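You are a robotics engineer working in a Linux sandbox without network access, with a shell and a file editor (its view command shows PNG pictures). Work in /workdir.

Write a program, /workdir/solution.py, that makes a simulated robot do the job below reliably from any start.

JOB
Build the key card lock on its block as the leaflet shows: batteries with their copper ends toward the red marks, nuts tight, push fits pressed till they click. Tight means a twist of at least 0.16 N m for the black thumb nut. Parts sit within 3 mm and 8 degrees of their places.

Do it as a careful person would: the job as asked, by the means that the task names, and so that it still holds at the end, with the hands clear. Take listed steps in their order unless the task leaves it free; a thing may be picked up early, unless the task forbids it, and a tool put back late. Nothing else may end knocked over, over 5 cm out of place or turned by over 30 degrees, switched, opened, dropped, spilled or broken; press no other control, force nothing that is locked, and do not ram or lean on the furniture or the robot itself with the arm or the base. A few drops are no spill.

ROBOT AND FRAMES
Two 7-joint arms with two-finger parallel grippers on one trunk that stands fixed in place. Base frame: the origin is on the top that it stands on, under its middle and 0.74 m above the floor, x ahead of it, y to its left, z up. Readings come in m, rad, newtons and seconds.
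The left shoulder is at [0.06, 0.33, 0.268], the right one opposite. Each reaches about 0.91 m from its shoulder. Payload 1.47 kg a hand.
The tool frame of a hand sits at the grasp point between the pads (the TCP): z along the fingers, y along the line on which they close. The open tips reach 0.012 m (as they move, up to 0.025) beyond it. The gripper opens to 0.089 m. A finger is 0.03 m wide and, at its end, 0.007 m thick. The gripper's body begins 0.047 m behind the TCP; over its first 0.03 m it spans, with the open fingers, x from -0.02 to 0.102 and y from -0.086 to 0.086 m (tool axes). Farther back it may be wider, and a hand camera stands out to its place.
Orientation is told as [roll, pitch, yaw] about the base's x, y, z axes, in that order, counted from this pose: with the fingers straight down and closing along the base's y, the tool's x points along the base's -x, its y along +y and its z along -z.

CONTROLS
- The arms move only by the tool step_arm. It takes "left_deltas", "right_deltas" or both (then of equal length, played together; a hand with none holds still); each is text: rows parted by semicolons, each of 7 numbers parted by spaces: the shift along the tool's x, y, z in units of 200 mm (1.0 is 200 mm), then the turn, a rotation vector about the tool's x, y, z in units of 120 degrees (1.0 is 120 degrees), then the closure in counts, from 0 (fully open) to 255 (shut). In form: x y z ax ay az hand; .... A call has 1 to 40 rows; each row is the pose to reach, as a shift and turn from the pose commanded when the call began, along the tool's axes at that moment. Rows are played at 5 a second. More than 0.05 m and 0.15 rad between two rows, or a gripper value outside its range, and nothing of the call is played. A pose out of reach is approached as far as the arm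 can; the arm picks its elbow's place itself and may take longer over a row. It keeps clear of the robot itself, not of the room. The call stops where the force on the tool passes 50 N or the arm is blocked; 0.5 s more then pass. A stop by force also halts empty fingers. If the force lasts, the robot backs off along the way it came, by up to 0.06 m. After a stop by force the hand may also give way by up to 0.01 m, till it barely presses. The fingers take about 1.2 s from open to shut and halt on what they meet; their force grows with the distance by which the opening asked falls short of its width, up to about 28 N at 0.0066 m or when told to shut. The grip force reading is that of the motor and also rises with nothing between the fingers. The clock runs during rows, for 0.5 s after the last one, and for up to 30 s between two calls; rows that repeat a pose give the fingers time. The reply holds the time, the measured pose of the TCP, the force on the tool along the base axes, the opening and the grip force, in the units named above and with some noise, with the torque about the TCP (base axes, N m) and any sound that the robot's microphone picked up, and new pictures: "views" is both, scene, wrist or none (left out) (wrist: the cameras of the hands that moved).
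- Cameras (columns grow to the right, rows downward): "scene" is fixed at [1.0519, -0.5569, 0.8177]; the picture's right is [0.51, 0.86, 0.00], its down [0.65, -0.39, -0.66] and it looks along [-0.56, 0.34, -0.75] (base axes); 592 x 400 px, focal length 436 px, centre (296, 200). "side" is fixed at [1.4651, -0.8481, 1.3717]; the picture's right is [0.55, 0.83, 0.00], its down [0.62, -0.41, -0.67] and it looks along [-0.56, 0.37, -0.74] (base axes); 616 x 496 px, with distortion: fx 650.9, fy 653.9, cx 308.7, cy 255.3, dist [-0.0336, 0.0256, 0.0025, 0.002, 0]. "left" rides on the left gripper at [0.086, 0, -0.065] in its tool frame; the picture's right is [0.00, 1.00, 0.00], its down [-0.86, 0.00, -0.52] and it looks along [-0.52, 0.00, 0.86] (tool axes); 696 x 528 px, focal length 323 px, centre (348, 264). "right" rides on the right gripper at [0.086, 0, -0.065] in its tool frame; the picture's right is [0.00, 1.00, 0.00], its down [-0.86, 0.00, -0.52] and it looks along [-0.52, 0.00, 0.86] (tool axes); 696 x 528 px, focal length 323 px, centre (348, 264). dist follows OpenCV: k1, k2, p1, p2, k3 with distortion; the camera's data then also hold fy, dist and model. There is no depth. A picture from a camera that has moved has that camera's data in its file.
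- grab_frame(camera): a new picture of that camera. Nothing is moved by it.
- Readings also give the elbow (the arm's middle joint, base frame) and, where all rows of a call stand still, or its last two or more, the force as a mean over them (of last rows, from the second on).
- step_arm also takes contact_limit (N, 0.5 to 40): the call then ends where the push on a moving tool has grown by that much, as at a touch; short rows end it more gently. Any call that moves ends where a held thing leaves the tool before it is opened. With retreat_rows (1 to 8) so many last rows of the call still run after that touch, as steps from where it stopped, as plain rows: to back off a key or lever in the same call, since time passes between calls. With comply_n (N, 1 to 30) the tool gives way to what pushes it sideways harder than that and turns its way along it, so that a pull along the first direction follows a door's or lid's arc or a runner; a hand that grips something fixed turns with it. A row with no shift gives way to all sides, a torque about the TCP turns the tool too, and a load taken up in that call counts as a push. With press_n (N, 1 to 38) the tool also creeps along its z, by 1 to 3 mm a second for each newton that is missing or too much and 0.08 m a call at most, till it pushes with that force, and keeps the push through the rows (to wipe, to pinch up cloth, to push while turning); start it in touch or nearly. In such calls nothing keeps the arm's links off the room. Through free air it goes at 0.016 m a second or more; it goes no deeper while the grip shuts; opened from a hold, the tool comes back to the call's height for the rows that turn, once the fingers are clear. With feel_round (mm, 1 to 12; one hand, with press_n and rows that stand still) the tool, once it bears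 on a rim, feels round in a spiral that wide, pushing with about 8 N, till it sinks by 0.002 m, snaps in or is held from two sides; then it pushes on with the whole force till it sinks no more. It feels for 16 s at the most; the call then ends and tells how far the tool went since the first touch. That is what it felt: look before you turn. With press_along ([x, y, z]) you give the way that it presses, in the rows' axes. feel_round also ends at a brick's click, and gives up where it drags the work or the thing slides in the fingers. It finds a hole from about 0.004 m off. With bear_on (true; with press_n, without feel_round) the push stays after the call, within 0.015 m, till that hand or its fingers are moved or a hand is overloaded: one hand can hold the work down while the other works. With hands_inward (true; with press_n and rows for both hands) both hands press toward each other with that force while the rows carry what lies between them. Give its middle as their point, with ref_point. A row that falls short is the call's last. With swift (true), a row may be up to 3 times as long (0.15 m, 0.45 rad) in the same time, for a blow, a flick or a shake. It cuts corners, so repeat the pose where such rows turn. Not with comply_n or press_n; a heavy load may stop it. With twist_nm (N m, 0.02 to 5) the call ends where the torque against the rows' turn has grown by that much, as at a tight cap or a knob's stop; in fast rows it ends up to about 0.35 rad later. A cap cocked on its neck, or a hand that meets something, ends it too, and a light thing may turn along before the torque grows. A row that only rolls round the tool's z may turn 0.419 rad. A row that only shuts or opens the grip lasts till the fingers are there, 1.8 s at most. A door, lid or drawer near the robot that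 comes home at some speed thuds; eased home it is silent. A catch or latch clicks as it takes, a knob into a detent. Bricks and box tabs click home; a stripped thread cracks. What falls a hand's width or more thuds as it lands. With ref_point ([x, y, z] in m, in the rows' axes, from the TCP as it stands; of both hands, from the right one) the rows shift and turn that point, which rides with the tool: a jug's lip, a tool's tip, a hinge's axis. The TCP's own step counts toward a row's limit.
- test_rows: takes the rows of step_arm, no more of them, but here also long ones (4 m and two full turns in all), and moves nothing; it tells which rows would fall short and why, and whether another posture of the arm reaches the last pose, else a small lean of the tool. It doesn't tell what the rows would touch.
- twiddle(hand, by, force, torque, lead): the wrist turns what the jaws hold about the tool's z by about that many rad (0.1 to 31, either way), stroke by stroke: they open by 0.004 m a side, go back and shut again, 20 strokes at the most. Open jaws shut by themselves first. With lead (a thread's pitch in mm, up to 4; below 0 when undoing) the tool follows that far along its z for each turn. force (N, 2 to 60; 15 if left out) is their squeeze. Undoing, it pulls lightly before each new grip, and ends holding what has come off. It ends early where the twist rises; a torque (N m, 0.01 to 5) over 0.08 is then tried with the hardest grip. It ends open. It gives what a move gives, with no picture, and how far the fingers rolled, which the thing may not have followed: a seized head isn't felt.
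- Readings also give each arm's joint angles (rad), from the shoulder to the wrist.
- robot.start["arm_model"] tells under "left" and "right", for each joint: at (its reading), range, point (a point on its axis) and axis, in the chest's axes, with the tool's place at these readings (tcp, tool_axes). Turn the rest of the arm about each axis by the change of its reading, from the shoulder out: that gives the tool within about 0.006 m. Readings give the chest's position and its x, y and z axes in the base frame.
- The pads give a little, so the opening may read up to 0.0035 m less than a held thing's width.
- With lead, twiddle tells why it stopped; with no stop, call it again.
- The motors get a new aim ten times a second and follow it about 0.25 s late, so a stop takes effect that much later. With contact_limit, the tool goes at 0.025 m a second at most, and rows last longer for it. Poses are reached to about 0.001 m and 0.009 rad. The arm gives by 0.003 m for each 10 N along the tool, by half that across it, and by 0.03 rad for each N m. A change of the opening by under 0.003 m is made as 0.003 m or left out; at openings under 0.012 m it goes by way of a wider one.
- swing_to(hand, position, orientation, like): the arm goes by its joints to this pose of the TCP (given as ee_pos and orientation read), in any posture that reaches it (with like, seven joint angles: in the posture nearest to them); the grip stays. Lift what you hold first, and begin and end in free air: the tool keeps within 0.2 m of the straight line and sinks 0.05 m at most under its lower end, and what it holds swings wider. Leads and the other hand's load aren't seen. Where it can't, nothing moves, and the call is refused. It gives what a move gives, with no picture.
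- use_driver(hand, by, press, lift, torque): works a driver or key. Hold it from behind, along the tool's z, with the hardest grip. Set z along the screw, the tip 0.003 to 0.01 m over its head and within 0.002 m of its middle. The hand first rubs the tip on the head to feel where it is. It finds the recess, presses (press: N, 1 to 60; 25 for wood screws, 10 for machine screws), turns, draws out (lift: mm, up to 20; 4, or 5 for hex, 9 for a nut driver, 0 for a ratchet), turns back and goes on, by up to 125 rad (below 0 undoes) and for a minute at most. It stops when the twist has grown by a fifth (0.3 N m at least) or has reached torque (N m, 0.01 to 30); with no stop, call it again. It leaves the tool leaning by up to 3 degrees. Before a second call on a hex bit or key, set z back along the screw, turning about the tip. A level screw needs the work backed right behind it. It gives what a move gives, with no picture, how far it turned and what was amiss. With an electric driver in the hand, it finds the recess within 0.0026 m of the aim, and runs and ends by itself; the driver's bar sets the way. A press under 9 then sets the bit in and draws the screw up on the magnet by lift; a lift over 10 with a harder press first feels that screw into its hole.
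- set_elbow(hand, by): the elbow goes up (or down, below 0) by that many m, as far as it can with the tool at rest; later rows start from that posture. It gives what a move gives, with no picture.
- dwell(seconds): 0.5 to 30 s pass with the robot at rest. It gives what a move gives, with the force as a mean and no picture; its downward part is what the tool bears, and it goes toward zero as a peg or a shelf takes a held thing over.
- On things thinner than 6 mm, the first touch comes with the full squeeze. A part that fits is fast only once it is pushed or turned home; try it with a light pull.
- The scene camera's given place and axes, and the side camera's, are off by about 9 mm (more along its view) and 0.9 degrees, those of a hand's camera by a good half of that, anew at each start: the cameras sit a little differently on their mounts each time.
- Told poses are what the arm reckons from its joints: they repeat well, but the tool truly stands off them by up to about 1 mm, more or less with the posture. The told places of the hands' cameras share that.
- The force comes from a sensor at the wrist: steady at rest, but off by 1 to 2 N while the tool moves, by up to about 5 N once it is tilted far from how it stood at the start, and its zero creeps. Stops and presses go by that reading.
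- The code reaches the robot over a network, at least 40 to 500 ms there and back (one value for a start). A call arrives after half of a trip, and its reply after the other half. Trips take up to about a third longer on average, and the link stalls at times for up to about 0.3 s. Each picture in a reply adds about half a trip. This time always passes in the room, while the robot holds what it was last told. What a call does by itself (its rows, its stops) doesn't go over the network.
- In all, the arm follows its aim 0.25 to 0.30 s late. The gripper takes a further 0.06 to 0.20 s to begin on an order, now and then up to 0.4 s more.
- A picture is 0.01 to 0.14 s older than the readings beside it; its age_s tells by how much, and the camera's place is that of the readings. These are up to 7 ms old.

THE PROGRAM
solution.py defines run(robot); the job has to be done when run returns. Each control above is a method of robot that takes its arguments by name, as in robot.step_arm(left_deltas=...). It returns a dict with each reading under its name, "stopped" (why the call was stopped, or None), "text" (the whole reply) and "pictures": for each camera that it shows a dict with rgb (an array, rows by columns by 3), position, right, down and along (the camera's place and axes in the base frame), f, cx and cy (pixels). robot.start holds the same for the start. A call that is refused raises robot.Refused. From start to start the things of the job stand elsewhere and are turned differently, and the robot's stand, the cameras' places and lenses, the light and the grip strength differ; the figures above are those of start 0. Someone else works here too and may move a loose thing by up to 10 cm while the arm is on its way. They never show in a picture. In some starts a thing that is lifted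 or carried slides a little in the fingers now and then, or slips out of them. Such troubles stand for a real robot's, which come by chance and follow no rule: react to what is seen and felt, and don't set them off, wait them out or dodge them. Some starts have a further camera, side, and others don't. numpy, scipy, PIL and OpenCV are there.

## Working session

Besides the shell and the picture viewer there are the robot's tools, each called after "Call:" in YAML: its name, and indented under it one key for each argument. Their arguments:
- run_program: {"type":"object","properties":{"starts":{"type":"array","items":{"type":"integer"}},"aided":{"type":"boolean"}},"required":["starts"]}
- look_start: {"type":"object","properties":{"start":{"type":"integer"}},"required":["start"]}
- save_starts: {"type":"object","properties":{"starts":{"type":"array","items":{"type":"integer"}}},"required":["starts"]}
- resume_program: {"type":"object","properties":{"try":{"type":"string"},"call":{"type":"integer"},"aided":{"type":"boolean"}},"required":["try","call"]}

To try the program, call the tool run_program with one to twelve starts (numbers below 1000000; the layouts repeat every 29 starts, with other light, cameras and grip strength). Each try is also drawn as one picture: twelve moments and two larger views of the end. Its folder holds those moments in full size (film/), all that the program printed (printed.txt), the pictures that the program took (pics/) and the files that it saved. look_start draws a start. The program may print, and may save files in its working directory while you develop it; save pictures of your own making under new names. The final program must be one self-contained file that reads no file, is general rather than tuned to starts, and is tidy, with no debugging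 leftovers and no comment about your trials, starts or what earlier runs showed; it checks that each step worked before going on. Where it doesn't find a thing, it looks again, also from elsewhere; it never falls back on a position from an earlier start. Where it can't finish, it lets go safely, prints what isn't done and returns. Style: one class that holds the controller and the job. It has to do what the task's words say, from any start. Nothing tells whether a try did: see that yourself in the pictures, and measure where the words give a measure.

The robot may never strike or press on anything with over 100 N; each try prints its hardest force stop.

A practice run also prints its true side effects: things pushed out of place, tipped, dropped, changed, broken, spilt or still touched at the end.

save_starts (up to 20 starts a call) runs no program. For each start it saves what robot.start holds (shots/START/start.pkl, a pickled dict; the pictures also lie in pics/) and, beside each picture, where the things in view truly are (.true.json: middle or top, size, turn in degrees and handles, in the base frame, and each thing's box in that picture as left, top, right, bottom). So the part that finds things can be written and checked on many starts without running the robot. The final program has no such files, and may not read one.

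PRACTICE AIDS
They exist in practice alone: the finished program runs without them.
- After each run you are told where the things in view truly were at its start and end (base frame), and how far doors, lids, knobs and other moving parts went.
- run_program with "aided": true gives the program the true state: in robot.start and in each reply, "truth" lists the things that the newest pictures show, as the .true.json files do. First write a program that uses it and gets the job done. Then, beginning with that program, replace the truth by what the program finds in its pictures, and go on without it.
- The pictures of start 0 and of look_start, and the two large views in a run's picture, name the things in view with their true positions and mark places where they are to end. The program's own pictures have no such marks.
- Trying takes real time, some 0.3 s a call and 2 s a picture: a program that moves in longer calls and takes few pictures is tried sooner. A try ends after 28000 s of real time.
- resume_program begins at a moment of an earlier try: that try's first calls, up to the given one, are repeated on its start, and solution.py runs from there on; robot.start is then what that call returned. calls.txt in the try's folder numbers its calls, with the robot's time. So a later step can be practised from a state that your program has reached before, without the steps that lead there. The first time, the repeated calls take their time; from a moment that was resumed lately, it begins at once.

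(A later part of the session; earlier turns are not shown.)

```bash
cd /workdir && wc -l dev/s*.py && cat dev/s5_job.py
```

```text
   221 dev/s1_geo.py
   163 dev/s2_kit.py
   209 dev/s3_vision.py
   170 dev/s3b_find.py
   128 dev/s4_arm.py
   681 dev/s5_job.py
    11 dev/sheet.py
  1572 dev/sol.py
  3155 total
# ---------------------------------------------------------------- the job

HANDS = ('left', 'right')
PARKED = {'left': pose((0.2, 0.68, 0.38), pointing(-90 * DEG)), 'right': pose((0.2, -0.68, 0.38), pointing(90 * DEG))}
CRUISE = 0.068
SLACK = 0.018
MOST_LEAN = 61 * DEG
UPRIGHT = pose((0, 0, MAT_TOP))
GOLDEN_ANGLE = 137.5 * DEG
ON_BLOCK = (0.005, 0.005, 0.0007, 0.002, 0.002, 0.03)


class LockBuilder:
    def __init__(self, robot):
        self.robot, self.reply, self.arms = robot, robot.start, {}
        for hand in HANDS:
            self.hand, self.arms[hand] = hand, make_arm(robot.start, hand)
            vars(self.arm).update(aim=self.tool(), readings=1, opening=FULL_OPENING, correction=None, barred=[])
        self.block, self.parts, self.rests, self.last_seen = None, [], [], {}
        self.held, self.clicked, self.troubles = None, False, (RuntimeError, robot.Refused)

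    def run(self):
        steps = [(name, seat) for name, kind in KINDS.items() for seat in kind.seats]
        try:
            self.clear_the_view()
            self.find_block()
            self.find_parts()
            while steps:
                self.measure_seated(self.complete(*steps[0]))
                steps.pop(0)
        except self.troubles as trouble:
            print(f'Giving up, since {trouble}. Not done:', ', '.join(name for name, _ in steps))
        try:
            self.let_go()
            self.park()
        except self.troubles as trouble:
            print(f'The hand is not parked, since {trouble}.')

    def complete(self, name, seat):
        """Does one step of the leaflet; after a mishap it frees the hand, looks afresh and starts the step over."""
        for attempt in range(7):
            try:
                if attempt:
                    self.let_go()
                    self.measure_block(self.look_at(self.block[:3, 3]))
                if self.missing(name):
                    self.find_again(name, attempt)
                return self.mount(name, seat)
            except self.troubles as trouble:
                print(f'Looking again, since {trouble}.')
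        raise RuntimeError(f'the {name} would not go on')

    # ------------------------------------------------------------ moving

    @property
    def arm(self):
        return self.arms[self.hand]

    def reading(self, name):
        return np.array(self.reply[f'{self.hand}_{name}'])

    def tool(self):
        turn = Rotation.from_euler('xyz', self.reading('orientation')).as_matrix() @ DOWN
        return pose(self.reading('ee_pos'), turn)

    def note(self, reply, aim=None):
        """Takes in a reply, and keeps track of the commanded pose, from which the rows of the next call count."""
        self.reply, arm = reply, self.arm
        self.clicked |= 'snap' in reply['text']
        if aim is None or gap(aim, self.tool())[0] > 1.5 * MM or gap(aim, self.tool())[1] > 0.012:
            arm.aim, arm.readings = self.tool(), int(aim is not None)
        else:
            arm.readings = min(arm.readings + 1, 4)
            arm.aim = between(aim, self.tool(), 1 / arm.readings)
        if self.held:
            self.held.frame = self.tool() @ self.held.in_hand
            if 'left the tool' in (reply['stopped'] or '') or self.reading('gripper_width') < 0.5 * self.held.grip.width:
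                part, self.held = self.held, None
                self.lose(part, 'slipped out')

    def play(self, poses, **options):
        """Runs the tool through the poses, one for each row, and tells whether nothing stopped it."""
        counts = round(255 * (1 - self.arm.opening / FULL_OPENING))
        for first in range(0, len(poses), 40):
            steps = [inv(self.arm.aim) @ frame for frame in poses[first:first + 40]]
            rows = [' '.join(f'{value:.6f}' for value in (*step[:3, 3] / 0.2, *rotvec(step) / (120 * DEG)))
                    for step in steps]
            text = '; '.join(f'{row} {counts}' for row in rows)
            reply = self.robot.step_arm(**{self.hand + '_deltas': text}, **options)
            self.note(reply, None if reply['stopped'] or 'press_n' in options else self.arm.aim @ steps[-1])
            if reply['stopped'] or 'out of reach' in reply['text']:
                return False
        return True

    def move(self, target, step=0.03, **options):
        return self.play(line(self.arm.aim, target, step) + [target], **options)

    def set_opening(self, opening):
        self.arm.opening = float(np.clip(opening, 0, FULL_OPENING))
        self.play([self.arm.aim] * 3)
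        return float(self.reading('gripper_width'))

    def press(self, force, **options):
        """Pushes straight down with this force, giving way to the sides."""
        down = (-self.arm.aim[2, :3]).round(4).tolist()
        return self.play([self.arm.aim] * 7, press_n=force, press_along=down, comply_n=1.5, **options)

    def ease(self):
        """Takes the push off after a press, without sliding over what was pressed."""
        if not self.swing(raised(self.tool(), 0.3 * MM), self.reading('joint angles')):
            self.press(1)

    def swing(self, target, joints=None):
        """Goes to a pose by the joints' shortest way, as a rule with the elbow up, and tells whether that worked."""
        angles = Rotation.from_matrix(target[:3, :3] @ DOWN).as_euler('xyz')
        like = posture(self.arm, target) if joints is None else joints
        try:
            self.note(self.robot.swing_to(hand=self.hand, position=target[:3, 3].tolist(), orientation=angles.tolist(),
                                          like=like.tolist()))
        except self.robot.Refused:
            return False
        return not self.reply['stopped']

    def load(self):
        """What rides on the tool."""
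        held = [(self.held.shape, self.held.in_hand)] if self.held else []
        return [(gripper_shape(round(self.arm.opening / MM)), np.eye(4))] + held

    def route(self, target, height):
        """Stops on the way to above the target at which nothing of the load is under this height.

        A swing arches upward, so a held part, which should not fall far if it slips, gets more stops."""
        points = outline(self.load())

        def lifted(frame):
            return within_reach(self.arm, raised(frame, max(0.0, height - apply(frame, points)[:, 2].min())))

        start, end = lifted(self.arm.aim), lifted(target)
        count = 1 + int(gap(start, end)[0] / 0.25) * bool(self.held)
        middle = np.linspace(self.posture_now(start), posture(self.arm, end), count + 1)[1:-1]
        return [start] + [lifted(forward(self.arm, joints)[0]) for joints in middle] + [end]

    def posture_now(self, tool):
        """The joint angles that a short move from here to this pose would leave."""
        joints = posture(self.arm, tool)
        joints[6] += 2 * np.pi * np.round((self.reading('joint angles')[6] - joints[6]) / (2 * np.pi))
        return joints

    def room_on(self, stops):
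        """The least room that the arm and its load have as they swing from stop to stop."""
        scene, load = self.obstacles(self.held), self.load()
        postures = [self.posture_now(stops[0])] + [posture(self.arm, stop) for stop in stops[1:]]
        way = [joints for a, b in zip(postures, postures[1:]) for joints in np.linspace(a, b, int(np.abs(b - a).max() / 0.07) + 2)]
        return min(min(clearance(scene, riding(load, forward(self.arm, joints)[0])),
                       self.elbow_room(self.arm, joints) + 0.02) for joints in way)

    def travel(self, target):
        """Goes up, swings across just high enough to clear everything, and comes down to the target."""
        lowest = min(outline(riding(self.load(), frame))[:, 2].min() for frame in (self.arm.aim, target))
        best = -np.inf, None
        for height in np.unique(np.maximum(lowest, CRUISE + np.r_[0:0.07:0.014, 0.08:0.25:0.04])):
            stops = self.route(target, height)
            room = self.room_on(stops)
            best = (room, stops) if room > best[0] + MM else best
            if room > 0.009:
                break
        first, *stops = best[1]
        arrived = self.move(first) and all(map(self.swing, stops)) and self.move(target)
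        if not arrived or gap(self.tool(), target)[0] > 0.005 or gap(self.tool(), target)[1] > 0.03:
            self.arm.barred.append(target)
            raise RuntimeError('the arm did not arrive')

    def use(self, hand):
        """Changes over to this hand, with the other one out of the way."""
        if hand != self.hand:
            self.park()
            self.hand = hand
        if self.block is not None and self.arm.correction is None:
            self.calibrate_camera()

    def park(self):
        self.travel(PARKED[self.hand])

    def clear_the_view(self):
        for self.hand in HANDS:
            self.move(raised(self.arm.aim, max(0.0, PARKED[self.hand][2, 3] - self.arm.aim[2, 3])))
            self.swing(PARKED[self.hand])

    # ------------------------------------------------------------ planning

    def things(self, *but):
        """What lies on the table, as far as it is known, without these parts."""
        parts = [(part.shape, part.frame) for part in self.parts if not any(part is other for other in but)]
        return [] if self.block is None else [(BLOCK, self.block)] + parts + self.rests

    def leaflet(self):
        return [] if self.block is None else [(LEAFLET, self.block)]

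    def obstacles(self, *but):
        columns = [(COLUMN, pose(arm.points[0] * (1, 1, 0))) for arm in self.arms.values()]
        return self.things(*but) + columns + self.leaflet()

    def elbow_room(self, arm, joints):
        """How far an arm's links stay from the leaflet and from the room round the other arm's shoulder."""
        links = link_points(arm, joints)
        across = np.linalg.norm((links - arm.points[0] * (1, -1, 1))[:, :2], axis=1).min()
        return min(distances(self.leaflet(), links).min() - 0.05, across - 0.25)

    def effort(self, hand, tool, opening, scene, rise=0.06):
        """How awkward it is for a hand to come down to this pose; infinite if it can't."""
        arm = self.arms[hand]
        joints = posture(arm, tool)
        cost = strain(arm, joints)
        if cost < np.inf:
            cost = max(cost, strain(arm, posture(arm, raised(tool, rise))))
        if cost == np.inf or self.elbow_room(arm, joints) < 0:
            return np.inf
        cost += 3 * sum(gap(tool, barred)[0] < 0.1 and gap(tool, barred)[1] < 0.2 for barred in arm.barred)
        room = clearance(scene, [(gripper_shape(round(opening / MM)), tool)])
        return np.inf if room < 0.2 * MM else cost + max(0.0, 1 - room / 0.003)

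    def change_cost(self, hand):
        return (hand != self.hand) * (1.0 + (self.arms[hand].correction is None))

    def plan(self, part, places, floor, sprung=0.0, upright=False):
        """The easiest way to take a part to one of these places, where the fingertips stay above floor, or None."""
        options, start = [], part.frame
        for grip in part.kind.grips:
            for axes in grasp_axes(grip):
                for place in places if slant(start[:3, :3] @ axes[:, 2]) < MOST_LEAN else []:
                    turns = [frame[:3, :3] @ axes for frame in (start, place)]
                    leans = np.array([slant(turn[:, 2]) for turn in turns])
                    if leans[1] < (DEG if upright else MOST_LEAN):
                        sight = sum(max(0.0, slant(turn @ (-0.6, 0, 0.8)) - 0.8) for turn in turns)
                        cost = leans @ (0.4 + leans) + 2 * sight + 0.3 * gap(start, place)[1]
                        options.append((cost, grip, axes, place))
        best, scene = SimpleNamespace(cost=np.inf), self.obstacles(part)

        def fits(tool, opening):
            return clearance(scene, [(gripper_shape(round(opening / MM)), tool)]) > 0.7 * MM

        for tried, (cost, grip, axes, place) in enumerate(sorted(options, key=lambda option: option[0])):
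            if cost >= best.cost or (tried > 500 and best.cost < np.inf):
                break
            rough = [frame @ pose(grip.centre - 0.016 * axes[:, 2], axes) for frame in (start, place)]
            hands = [hand for hand, arm in self.arms.items() if best.cost - cost - self.change_cost(hand)
                     > 0.7 * sum(strain(arm, posture(arm, tool)) for tool in rough)]
            for lowest in MAT_TOP + np.array([2.5, 3.3, 4.2, 7, 11] if hands else []) * MM:
                grasp, quality = best_hold(grip, axes, [(start, lowest), (place, floor)])
                tools = start @ grasp, raised(place, sprung) @ grasp
                if quality > 0.25 and fits(tools[0], grip.width) and fits(tools[1], grip.width + part.kind.slack):
                    break
            else:
                continue
            slack = SLACK if fits(tools[0], grip.width + SLACK) else SLACK / 3
            for hand in hands:
                total = cost + 3 * (1 - quality) + self.change_cost(hand) + (slack < SLACK)
                for tool, spare in zip(tools, (slack, part.kind.slack)):
                    total += self.effort(hand, tool, grip.width + spare, scene) if total < best.cost else 0
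                if total < best.cost:
                    best = SimpleNamespace(cost=total, hand=hand, grip=grip, grasp=grasp, place=place, slack=slack)
        return best if best.cost < np.inf else None

    def plan_halt(self, part):
        """A way to set a part down at a free and handy spot of the mat, as upright as can be, or None."""
        size = part.shape.radius
        spots = apply(self.block, grid(*((low + size / 2 + 0.02, high - size / 2 - 0.02) for low, high in MAT), 0.015))
        room = distances(self.obstacles(part), spots, size + 0.06)
        spot = spots[np.argmax(room - 0.1 * np.linalg.norm(spots - (0.42, 0, 0), axis=1))]
        for rest in righted(part.name, part.frame):
            plan = self.plan(part, [flat(*spot[:2], 0, yaw * DEG) @ rest for yaw in range(0, 360, 45)], MAT_TOP + 0.002)
            if plan:
                return plan
        return None

    # ------------------------------------------------------------ seeing

    def look(self):
        picture = self.robot.grab_frame(camera=self.hand)['pictures'][self.hand]
        hides = [(gripper_shape(round(float(self.reading('gripper_width')) / MM)), self.tool())]
        return make_view(picture, np.eye(4) if self.arm.correction is None else self.arm.correction, hides)

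    def look_at(self, point, distance=0.3, floor=0.12, tilt=(0, 0, 0)):
        """A view of this point from above, or tilted so, by the hand that gets there most easily, if one does."""
        options = []
        for yaw in np.arange(0, 360, 30) * DEG:
            for lean in np.array([-15, 0, 20, 35]) * DEG:
< truncated lines 298-419 >
...ried = []
        for match in self.matches(name, views, (self.block, *(MAT + margin))):
            if len(tried) < 3 and all(apart(SHAPES[name], match.frame, frame) > 0.08 for frame in tried):
                tried.append(match.frame)
                yield match.frame

    def inspect(self, name, guess):
        """Looks round a pose from three sides, and gives the best match of a lost part there, or None.

        The part may lie on the mat, on the block or askew on something else."""
        shape, others = SHAPES[name], self.things()
        point = apply(guess, shape.centre) * (1, 1, 0) + (0, 0, MAT_TOP)
        on_block = distances(others[:1], point[None])[0] < 0.02
        views = [view for angle in (0, 2.1, 4.2) for view in self.look_at(
            point + (0, 0, 0.05 * on_block), 0.21, 0.135, 0.5 * np.array([np.cos(angle), np.sin(angle), 0]))]
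        if not views:
            return None
        read_colours(views, others, self.block)
        found = self.matches(name, views, around(point, 0.11))
        if on_block:
            read_colours(views, [], self.block)
            for level in (0.04, 0.048, 0.056, 0.074):
                found += self.matches(name, views, around(point, 0.03), level)
        found += [judge(views, shape, raised(guess, rise), others, 0.008, 0.15) for rise in (0, 0.004)[:1 + on_block]]
        found = [match for match in found if clearance(others, [(shape, match.frame)]) > -0.004 and all(
            apart(shape, match.frame, part.frame) > 0.01 for part in self.parts if part.name == name)]
        found = sorted(found, key=lambda match: -match.score)[:3]
        return max((loosen(views, shape, match, others) for match in found), key=lambda match: match.score, default=None)

    def find_again(self, name, attempt):
        for guess in self.part_guesses(name, attempt):
            match = self.inspect(name, guess)
            if match and match.score > 0.9 - 0.04 * attempt:
                return self.add_part(name, match.frame)

    def set_block(self, frame):
        """Takes on a new measure of the block. If it has slid, so has the board with all that lies on it."""
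        before, after = (flat(*block[:2, 3], 0, yaw_of(block)) for block in (self.block, frame))
        slide = after @ inv(before) if gap(before, after) @ np.array([1, 0.3]) > 0.004 else np.eye(4)
        for part in self.parts:
            if part is not self.held:
                part.frame = (slide if part.seat is None else frame @ inv(self.block)) @ part.frame
        self.block, self.rests = frame, [(rest, slide @ place) for rest, place in self.rests]

    def measure_block(self, views):
        level, others = flat(*self.block[:2, 3], MAT_TOP, yaw_of(self.block)), self.things()[1:]
        best = fit(views, BLOCK, level, others, ON_BLOCK)
        for span, enough in ((0.012, 0.65), (0.1, 0.35)):
            if views and best.share < enough:
                start = seek(views[0], BLOCK, level, others, span, 2 * span)
                found = fit(views, BLOCK, start, others, ON_BLOCK, windows=(6, 4, 2.5, 1.5, 1))
                best = found if found.share > max(0.45, best.share + 0.08) else best
        if best.share > 0.35:
            self.set_block(best.frame)

    def confirm(self, part, least_score):
        """Takes a close look at a loose part, which may have been moved, and gives its pose."""
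        view, others, frame = self.look(), self.things(part), part.frame
        on_mat = outline([(part.shape, frame)])[:, 2].min() < MAT_TOP + 0.02
        read_colours([view], others * bool(on_mat), self.block)
        best = judge([view], part.shape, frame, others, 0.004, 6 * DEG)
        area = around(apply(frame, part.shape.centre), np.clip(1.5 * part.shape.radius, 0.02, 0.11))
        for match in search([view], part.shape, frame, area, others, 3, yaws_alike(part.name, frame))[:int(on_mat)]:
            best = match if match.score > best.score + 0.1 and match.share > best.share + 0.03 else best
        if best.score < least_score or apart(part.shape, best.frame, frame) > 0.008:
            self.lose(part, 'is not where it was')
        return best.frame

    def measure_held(self, view):
        """Measures how far the held part has slid along the fingers and tipped between them."""
        part, tool, others = self.held, self.tool(), self.things(self.held)
        edges = visible_edges(view, part.shape, part.frame, others, most=250)
        if len(edges.points) > 12:
            slides = np.arange(-3, 8, 0.5)[:, None] * MM * tool[:3, 2]
            start = pose(slides[edge_scores(edges, part.frame, slides, 1)[0].argmax()]) @ part.frame
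            sigmas = (0.3 * MM, 0, 2 * MM, 0, 0.01, 0.01 * (part.name == 'cover'))
            found = fit([view], part.shape, start, others, sigmas, tool @ pose(apply(part.in_hand, part.grip.centre)),
                        (2.5, 1.5, 1))
            slide = (apply(found.frame, part.grip.centre) - apply(part.frame, part.grip.centre)) @ tool[:3, 2]
            if found.share > 0.4:
                part.frame = pose(-slide * tool[:3, 2] * (abs(slide) < 1.1 * MM)) @ found.frame
                part.in_hand = inv(tool) @ part.frame

    def measure_seated(self, part):
        self.arm.opening = 0.06
        self.play([raised(self.arm.aim, 0.015)] * 4)
        view = self.look()
        self.measure_block([view])
        found = fit([view], part.shape, part.frame, self.things(part), (0.002, 0.002, 0, 0, 0, 0.05))
        if found.share > 0.5:
            part.frame = found.frame

    # ------------------------------------------------------------ handling

    def approach(self, part, plan):
        """The way of the open fingers down to a part, from a height at which they clear whatever lies on the mat."""
        tool = part.frame @ plan.grasp
        near = pose(0.028 * way_up(tool)) @ tool
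        return raised(near, max(0.002, CRUISE - 0.014 - outline(riding(self.load(), near))[:, 2].min())), near, tool

    def take(self, part, plan):
        above, near, tool = self.approach(part, plan)
        self.move(above)
        if not self.play(line(above, near) + line(near, tool) + [tool], contact_limit=6):
            self.lose(part, 'has something in the way of the fingers')
        if apart(part.shape, self.confirm(part, 0.36), part.frame) > 0.003:
            self.lose(part, 'has been moved')
        if abs(self.set_opening(plan.grip.width - 0.012) - plan.grip.width) > 2.5 * MM:
            self.lose(part, 'was missed by the fingers')
        part.grip, part.in_hand = plan.grip, squeezed(plan.grip, inv(self.tool()) @ part.frame)
        part.home, self.held = self.tool() @ part.in_hand, part
        self.move(raised(self.arm.aim, 0.022), 0.008)

    def release(self, slack=SLACK / 2):
        self.held = None
        self.set_opening(float(self.reading('gripper_width')) + slack)
        self.move(pose(0.025 * way_up(self.arm.aim)) @ self.arm.aim, 0.01)

    def let_go(self):
        """Frees the hand; what it still holds is set down gently at its home, which is where it was taken."""
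        part = self.held
        if part:
            tool = part.home @ inv(part.in_hand)
            self.travel(raised(tool, 0.03))
            self.move(raised(tool, -0.002), 0.004, contact_limit=3)
            part.frame = part.home
        self.release(SLACK / 3)

    def fetch(self, name, seat):
        """Picks up the nearest part of a kind with a grip that suits this seat.

        If no grip suits both places, the part is first set down elsewhere."""
        if not self.loose(name):
            raise RuntimeError(f'the {name} is not to be seen')
        kind, centre = KINDS[name], SHAPES[name].centre
        part = min(self.loose(name), key=lambda part: gap(part.frame, self.block @ seat)[0])
        places = [self.block @ seat @ pose(centre, turn) @ pose(-centre) for turn in kind.alike]
        for _ in range(3):
            direct = self.plan(part, places, MAT_TOP + seat[2, 3] + kind.floor, kind.sprung, name == 'nut')
            plan = direct or self.plan_halt(part)
            if plan is None:
                self.lose(part, 'cannot be gripped where it seems to lie')
            self.use(plan.hand)
            self.arm.opening = plan.grip.width + plan.slack
            self.travel(self.approach(part, plan)[0])
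            planned, part.frame = part.frame, self.confirm(part, 0.6)
            if name == 'nut' or gap(part.frame, planned)[1] < 0.2:
                self.take(part, plan)
                if not direct:
                    part.home = plan.place
                    self.let_go()
                    self.lose(part, 'had to be set down for a better grip')
                part.goal = inv(self.block) @ plan.place
                return part
        raise RuntimeError(f'the {name} does not lie still')

    def seat_now(self, part):
        """Where a part belongs: the spindle goes where the follower lies, and the lever where the spindle stands."""
        seat = self.block @ part.goal
        for under in self.parts:
            if (under.name, part.name) in (('follower', 'spindle'), ('spindle', 'lever')) and under.seat is not None:
                return under.frame @ inv(self.block @ under.seat) @ seat
        return seat

    def height(self, part):
        return (apply(part.frame, part.shape.centre) - apply(self.seat_now(part), part.shape.centre))[2]

    def over(self, part, height, aside=(0, 0), turn=0.0):
        """The tool's pose that puts the held part this high over its seat."""
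        seat = self.seat_now(part)
        offset = pose(seat[:3, 3] + self.block[:3, :3] @ (*aside, height), (0, 0, turn)) @ pose(-seat[:3, 3])
        return offset @ seat @ inv(part.in_hand)

    def line_up(self, part):
        """Holds a part just over its seat and measures both. The cover would hide the block, so it stays aside."""
        self.travel(self.over(part, part.kind.entry + 0.012, (0, -0.11 if part.name == 'cover' else 0)))
        view = self.look()
        self.measure_held(view)
        self.measure_block([view])
        self.move(self.over(part, part.kind.entry + 0.012))
        self.move(self.over(part, part.kind.entry + 0.004))

    def insert(self, part):
        """Lowers a part till it touches. While it catches on its seat, it is tried along a spiral round that."""
        self.clicked, count, presses, lowest = False, 0, 0, np.inf
        for attempt in range(60):
            radius = 0.4 * MM * np.sqrt(count)
            spot = (radius * np.array([np.cos(count * GOLDEN_ANGLE), np.sin(count * GOLDEN_ANGLE)]),
                    (count % 3 - 1) * 0.4 * radius / part.shape.radius)
            if attempt:
                self.play([raised(self.arm.aim, 0.002), *[self.over(part, self.height(part) + 0.002, *spot)] * 2])
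            if attempt % 6 == 5:
                self.measure_held(self.look())
            self.move(self.over(part, -0.003, *spot), 0.004 if self.height(part) > 0.03 else 0.002, contact_limit=3)
            height = self.height(part)
            if height < part.kind.entered + min(0.1 * count, 1.5) * MM:
                if part.kind.button is None or part.kind.sprung or self.push_home() or self.height(part) < 0.002:
                    return
                presses += 1
            count, lowest = 1 if height < lowest - 0.005 else count + 1, min(lowest, height)
            if count > 40 or presses > 3:
                break
        raise RuntimeError(f'the {part.name} keeps catching on its seat')

    def push_home(self):
        """Presses harder and harder till it clicks, eases off again, and tells whether it clicked."""
        for force in (12, 21, 30, 38):
            if not self.clicked:
                self.press(force)
        self.ease()
        return self.clicked

    def poke(self, part):
        """Presses a push fit with the closed fingertips, unless they feel that it lies too high."""
        button, scene, options = apply(self.seat_now(part), part.kind.button), self.obstacles(part), []
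        for yaw in yaw_of(self.block) + np.arange(0, 360, 180 if part.name == 'battery' else 90) * DEG:
            for lean in np.array([0, 10, 20, 30]) * DEG:
                tool = pose(button, pointing(yaw, lean)) @ pose((0.015 if lean else 0, 0, -tip_reach(0)))
                options.append((self.effort(self.hand, raised(tool, 0.001), 0, scene) + 3 * lean, tool))
        cost, tool = min(options, key=lambda option: option[0])
        if cost == np.inf:
            return
        self.arm.opening = 0.0
        above = raised(tool, 0.018)
        if gap(self.arm.aim, above)[1] < 0.3:
            self.play(line(self.arm.aim, above, 0.008) + [above] * 4)
        else:
            self.travel(above)
        self.move(raised(tool, -0.002), 0.003, contact_limit=3)
        if self.tool()[2, 3] - tool[2, 3] < 0.0075:
            self.push_home()
        self.move(raised(self.arm.aim, 0.025))

    def screw_down(self, part):
        """Runs a nut down its thread, centring the fingers on it now and then, and tells whether it came tight."""
        self.press(4)
        start, rolled, stalls, blanks = self.tool()[:3, 3], 0.0, 0, 0
        for _ in range(12):
            self.note(self.robot.twiddle(hand=self.hand, by=11, force=20, torque=0.25, lead=PITCH / MM))
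            rolled += float(self.reply['text'].partition('fingers rolled:')[2].partition('\n')[0] or 0)
            stalled, blank = (words in (self.reply['stopped'] or '') for words in ('torque asked for', 'on nothing'))
            stalls, blanks = stalls + stalled, blanks + blank
            if blanks > 1 or (stalled and (rolled > 0.8 * THREAD or stalls > 2)):
                return stalled
            self.set_opening(part.grip.width + 0.01)
            sunk = PITCH * min(rolled, THREAD) / (2 * np.pi)
            self.move(pose(start - (0, 0, sunk), pointing(yaw_of(self.tool()) + np.pi)), 0.003)
        return False

    def straighten(self, part):
        """Takes up the play: the cover is set so that it props the spindle against the lever's weight, and the lever
        is set square to the block."""
        if part.name == 'cover':
            self.move(self.over(part, self.height(part), (0, 0.0015)), 0.001)
        elif part.name == 'lever':
            turn = wrap(yaw_of(self.block) - yaw_of(part.frame))
            self.move(pose(part.frame[:3, 3], (0, 0, turn)) @ pose(-part.frame[:3, 3]) @ self.arm.aim, 0.001)

    def mount(self, name, seat):
        part = self.fetch(name, seat)
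        self.line_up(part)
        self.insert(part)
        self.held = None
        self.straighten(part)
        fast = self.screw_down(part) if name == 'nut' else part.kind.button is None
        self.release(part.kind.slack)
        part.frame = self.seat_now(part)
        if part.kind.button is not None and not self.clicked:
            self.poke(part)
        if not (fast or self.clicked):
            self.lose(part, 'did not come fast')
        part.seat = part.goal
        return part
```

```bash
cd /workdir && sed -n 290,425p dev/s5_job.py
```

```text
                tool = pose(point - distance * ray - turn @ CAMERA[:3, 3], turn)
                tool = raised(tool, max(0.0, floor - tool[2, 3]))
                for hand in HANDS:
                    cost = self.effort(hand, tool, FULL_OPENING, self.obstacles(), 0) + self.change_cost(hand)
                    cost += 3 * slant(ray @ rot(tilt)) ** 2 + 0.1 * gap(self.arms[hand].aim, tool)[1]
                    options.append((cost, hand, tool))
        cost, hand, tool = min(options, key=lambda option: option[0])
        if cost == np.inf:
            return []
        self.use(hand)
        self.arm.opening = FULL_OPENING
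        self.travel(tool)
        return [self.look()]

    def block_guesses(self):
        """Places to look for the block: where the fixed cameras seem to show it, and then all over the table."""
        for camera in ('scene', 'side'):
            if camera in self.robot.start['pictures']:
                view = make_view(self.robot.grab_frame(camera=camera)['pictures'][camera])
                read_colours([view], [], None)
                for match in search([view], BLOCK, UPRIGHT, (np.eye(4), (0.1, 0.95), (-0.8, 0.8)), [], 4)[:1]:
                    yield match.frame[:3, 3]
        yield from grid((0.4, 0.65), (-0.45, 0.45), 0.25)

    def find_block(self):
        for point in self.block_guesses():
            self.use(min(HANDS, key=lambda hand: np.linalg.norm(point - self.arms[hand].points[0])))
            views = self.look_at(point, 0.39, 0.33)
            read_colours(views, [], None)
            for match in search(views, BLOCK, UPRIGHT, around(point, 0.2), [], 4):
                if match.share > 0.45 and match.score > 0.85:
                    try:
                        self.block = match.frame
                        return self.calibrate_camera()
                    except RuntimeError:
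                        self.park()
                        self.block = None
        raise RuntimeError('the block is nowhere to be seen')

    def calibrate_camera(self):
        """Looks at the block from four sides and from both ends to learn how the camera really sits on the hand."""
        self.arm.opening, views = FULL_OPENING, []
        others, out = self.things()[1:], self.block[:3, 3] - self.arm.points[0]
        height = max(0.115, outline(self.things())[:, 2].max() + 0.022)
        for end, yaw in zip((1, -1, 1, -1), np.arctan2(out[1], out[0]) + np.array([45, 135, 225, 315]) * DEG):
            tools = [pose(apply(self.block, (end * x, 0, height - MAT_TOP)), pointing(yaw))
                     for x in np.arange(0.12, -0.17, -0.04)]
            tools = [tool for tool in tools if self.effort(self.hand, tool, FULL_OPENING, self.obstacles(), 0) < 1]
            if tools:
                self.travel(tools[0])
                views.append(self.look())
        block = self.block
        for span, windows in ((0.015, (6, 4, 2.5, 1.5, 1)), (0.002, (2.5, 1.5, 1))):
            fits = [fit([view], BLOCK, seek(view, BLOCK, block, others, span, 3 * span), others, FREE, windows=windows)
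                    for view in views]
            matched = [found.matched[0] for found in fits if found.share > 0.35]
            if len(matched) < 3:
                raise RuntimeError(f'the {self.hand} camera could not be calibrated')
            correction, block = calibrate(matched, block)
            for view in views:
                view.camera = view.told @ correction
        if np.mean([found.share for found in fits]) < 0.45:
            raise RuntimeError(f'the {self.hand} camera does not show the block as it should')
        self.arm.correction = correction
        self.set_block(block)

    def survey(self, attempt=0):
        """Views of the whole mat, from other places at each attempt."""
        across = (-0.1, -0.04, -0.16)[attempt % 3]
        points = [apply(self.block, (x, across, 0)) for x in np.linspace(-0.3, 0.3, 5 + attempt % 2)]
        if np.linalg.norm(points[0] - self.arm.aim[:3, 3]) > np.linalg.norm(points[-1] - self.arm.aim[:3, 3]):
            points.reverse()
        return [view for point in points for view in self.look_at(point)]

    def loose(self, name):
        return [part for part in self.parts if part.seat is None and part.name == name]

    def missing(self, name):
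        return len(KINDS[name].seats) - sum(part.name == name for part in self.parts)

    def rests_missing(self, name):
        return name in RESTS and sum(rest is RESTS[name] for rest, _ in self.rests) < len(KINDS[name].seats)

    def add_part(self, name, frame):
        self.parts.append(SimpleNamespace(name=name, shape=SHAPES[name], kind=KINDS[name], frame=frame, seat=None))
        if self.rests_missing(name) and tilt_of(frame) < 0.05:
            self.rests.append((RESTS[name], frame))

    def lose(self, part, how):
        """Breaks off the work on a part whose place is no longer known."""
        self.parts = [other for other in self.parts if other is not part]
        self.last_seen[part.name] = part.frame
        raise RuntimeError(f'the {part.name} {how}')

    def find_parts(self):
        """Searches the mat for the parts as they lie ready."""
        views = self.survey()
        for name in EASIEST_SEEN_FIRST:
            shape = SHAPES[name]
            read_colours(views, self.things(), self.block)
            for match in search(views, ON_RESTS.get(name, shape), UPRIGHT, (self.block, *MAT), self.things(),
                                2 + 3 * self.missing(name), KINDS[name].yaws):
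                taken = any(apart(shape, match.frame, part.frame) < shape.radius for part in self.loose(name))
                if self.missing(name) and match.score > 0.55 and not taken:
                    self.add_part(name, match.frame)

    def matches(self, name, views, area, level=0.0):
        """Where the views may show a lost part, lying in any way at this level above the mat; the best first."""
        poses = LIES[name] + [UPRIGHT] * bool(tilt_of(LIES[name][0]) > 0.05)
        found = [match for frame in poses for match in search(
            views, SHAPES[name], raised(frame, level), area, self.things(), 3, yaws_alike(name, frame))]
        return sorted(found, key=lambda match: -match.score)

    def part_guesses(self, name, attempt):
        """Poses near which to look for a lost part: where it was last, and then where a survey seems to show it."""
        if name in self.last_seen:
            yield self.last_seen[name]
        views, margin = self.survey(attempt), 0.02 * attempt * np.array(BOTH)
        read_colours(views, self.things(), self.block)
        tried = []
        for match in self.matches(name, views, (self.block, *(MAT + margin))):
            if len(tried) < 3 and all(apart(SHAPES[name], match.frame, frame) > 0.08 for frame in tried):
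                tried.append(match.frame)
                yield match.frame

    def inspect(self, name, guess):
        """Looks round a pose from three sides, and gives the best match of a lost part there, or None.

        The part may lie on the mat, on the block or askew on something else."""
        shape, others = SHAPES[name], self.things()
        point = apply(guess, shape.centre) * (1, 1, 0) + (0, 0, MAT_TOP)
        on_block = distances(others[:1], point[None])[0] < 0.02
        views = [view for angle in (0, 2.1, 4.2) for view in self.look_at(
            point + (0, 0, 0.05 * on_block), 0.21, 0.135, 0.5 * np.array([np.cos(angle), np.sin(angle), 0]))]
        if not views:
            return None
```

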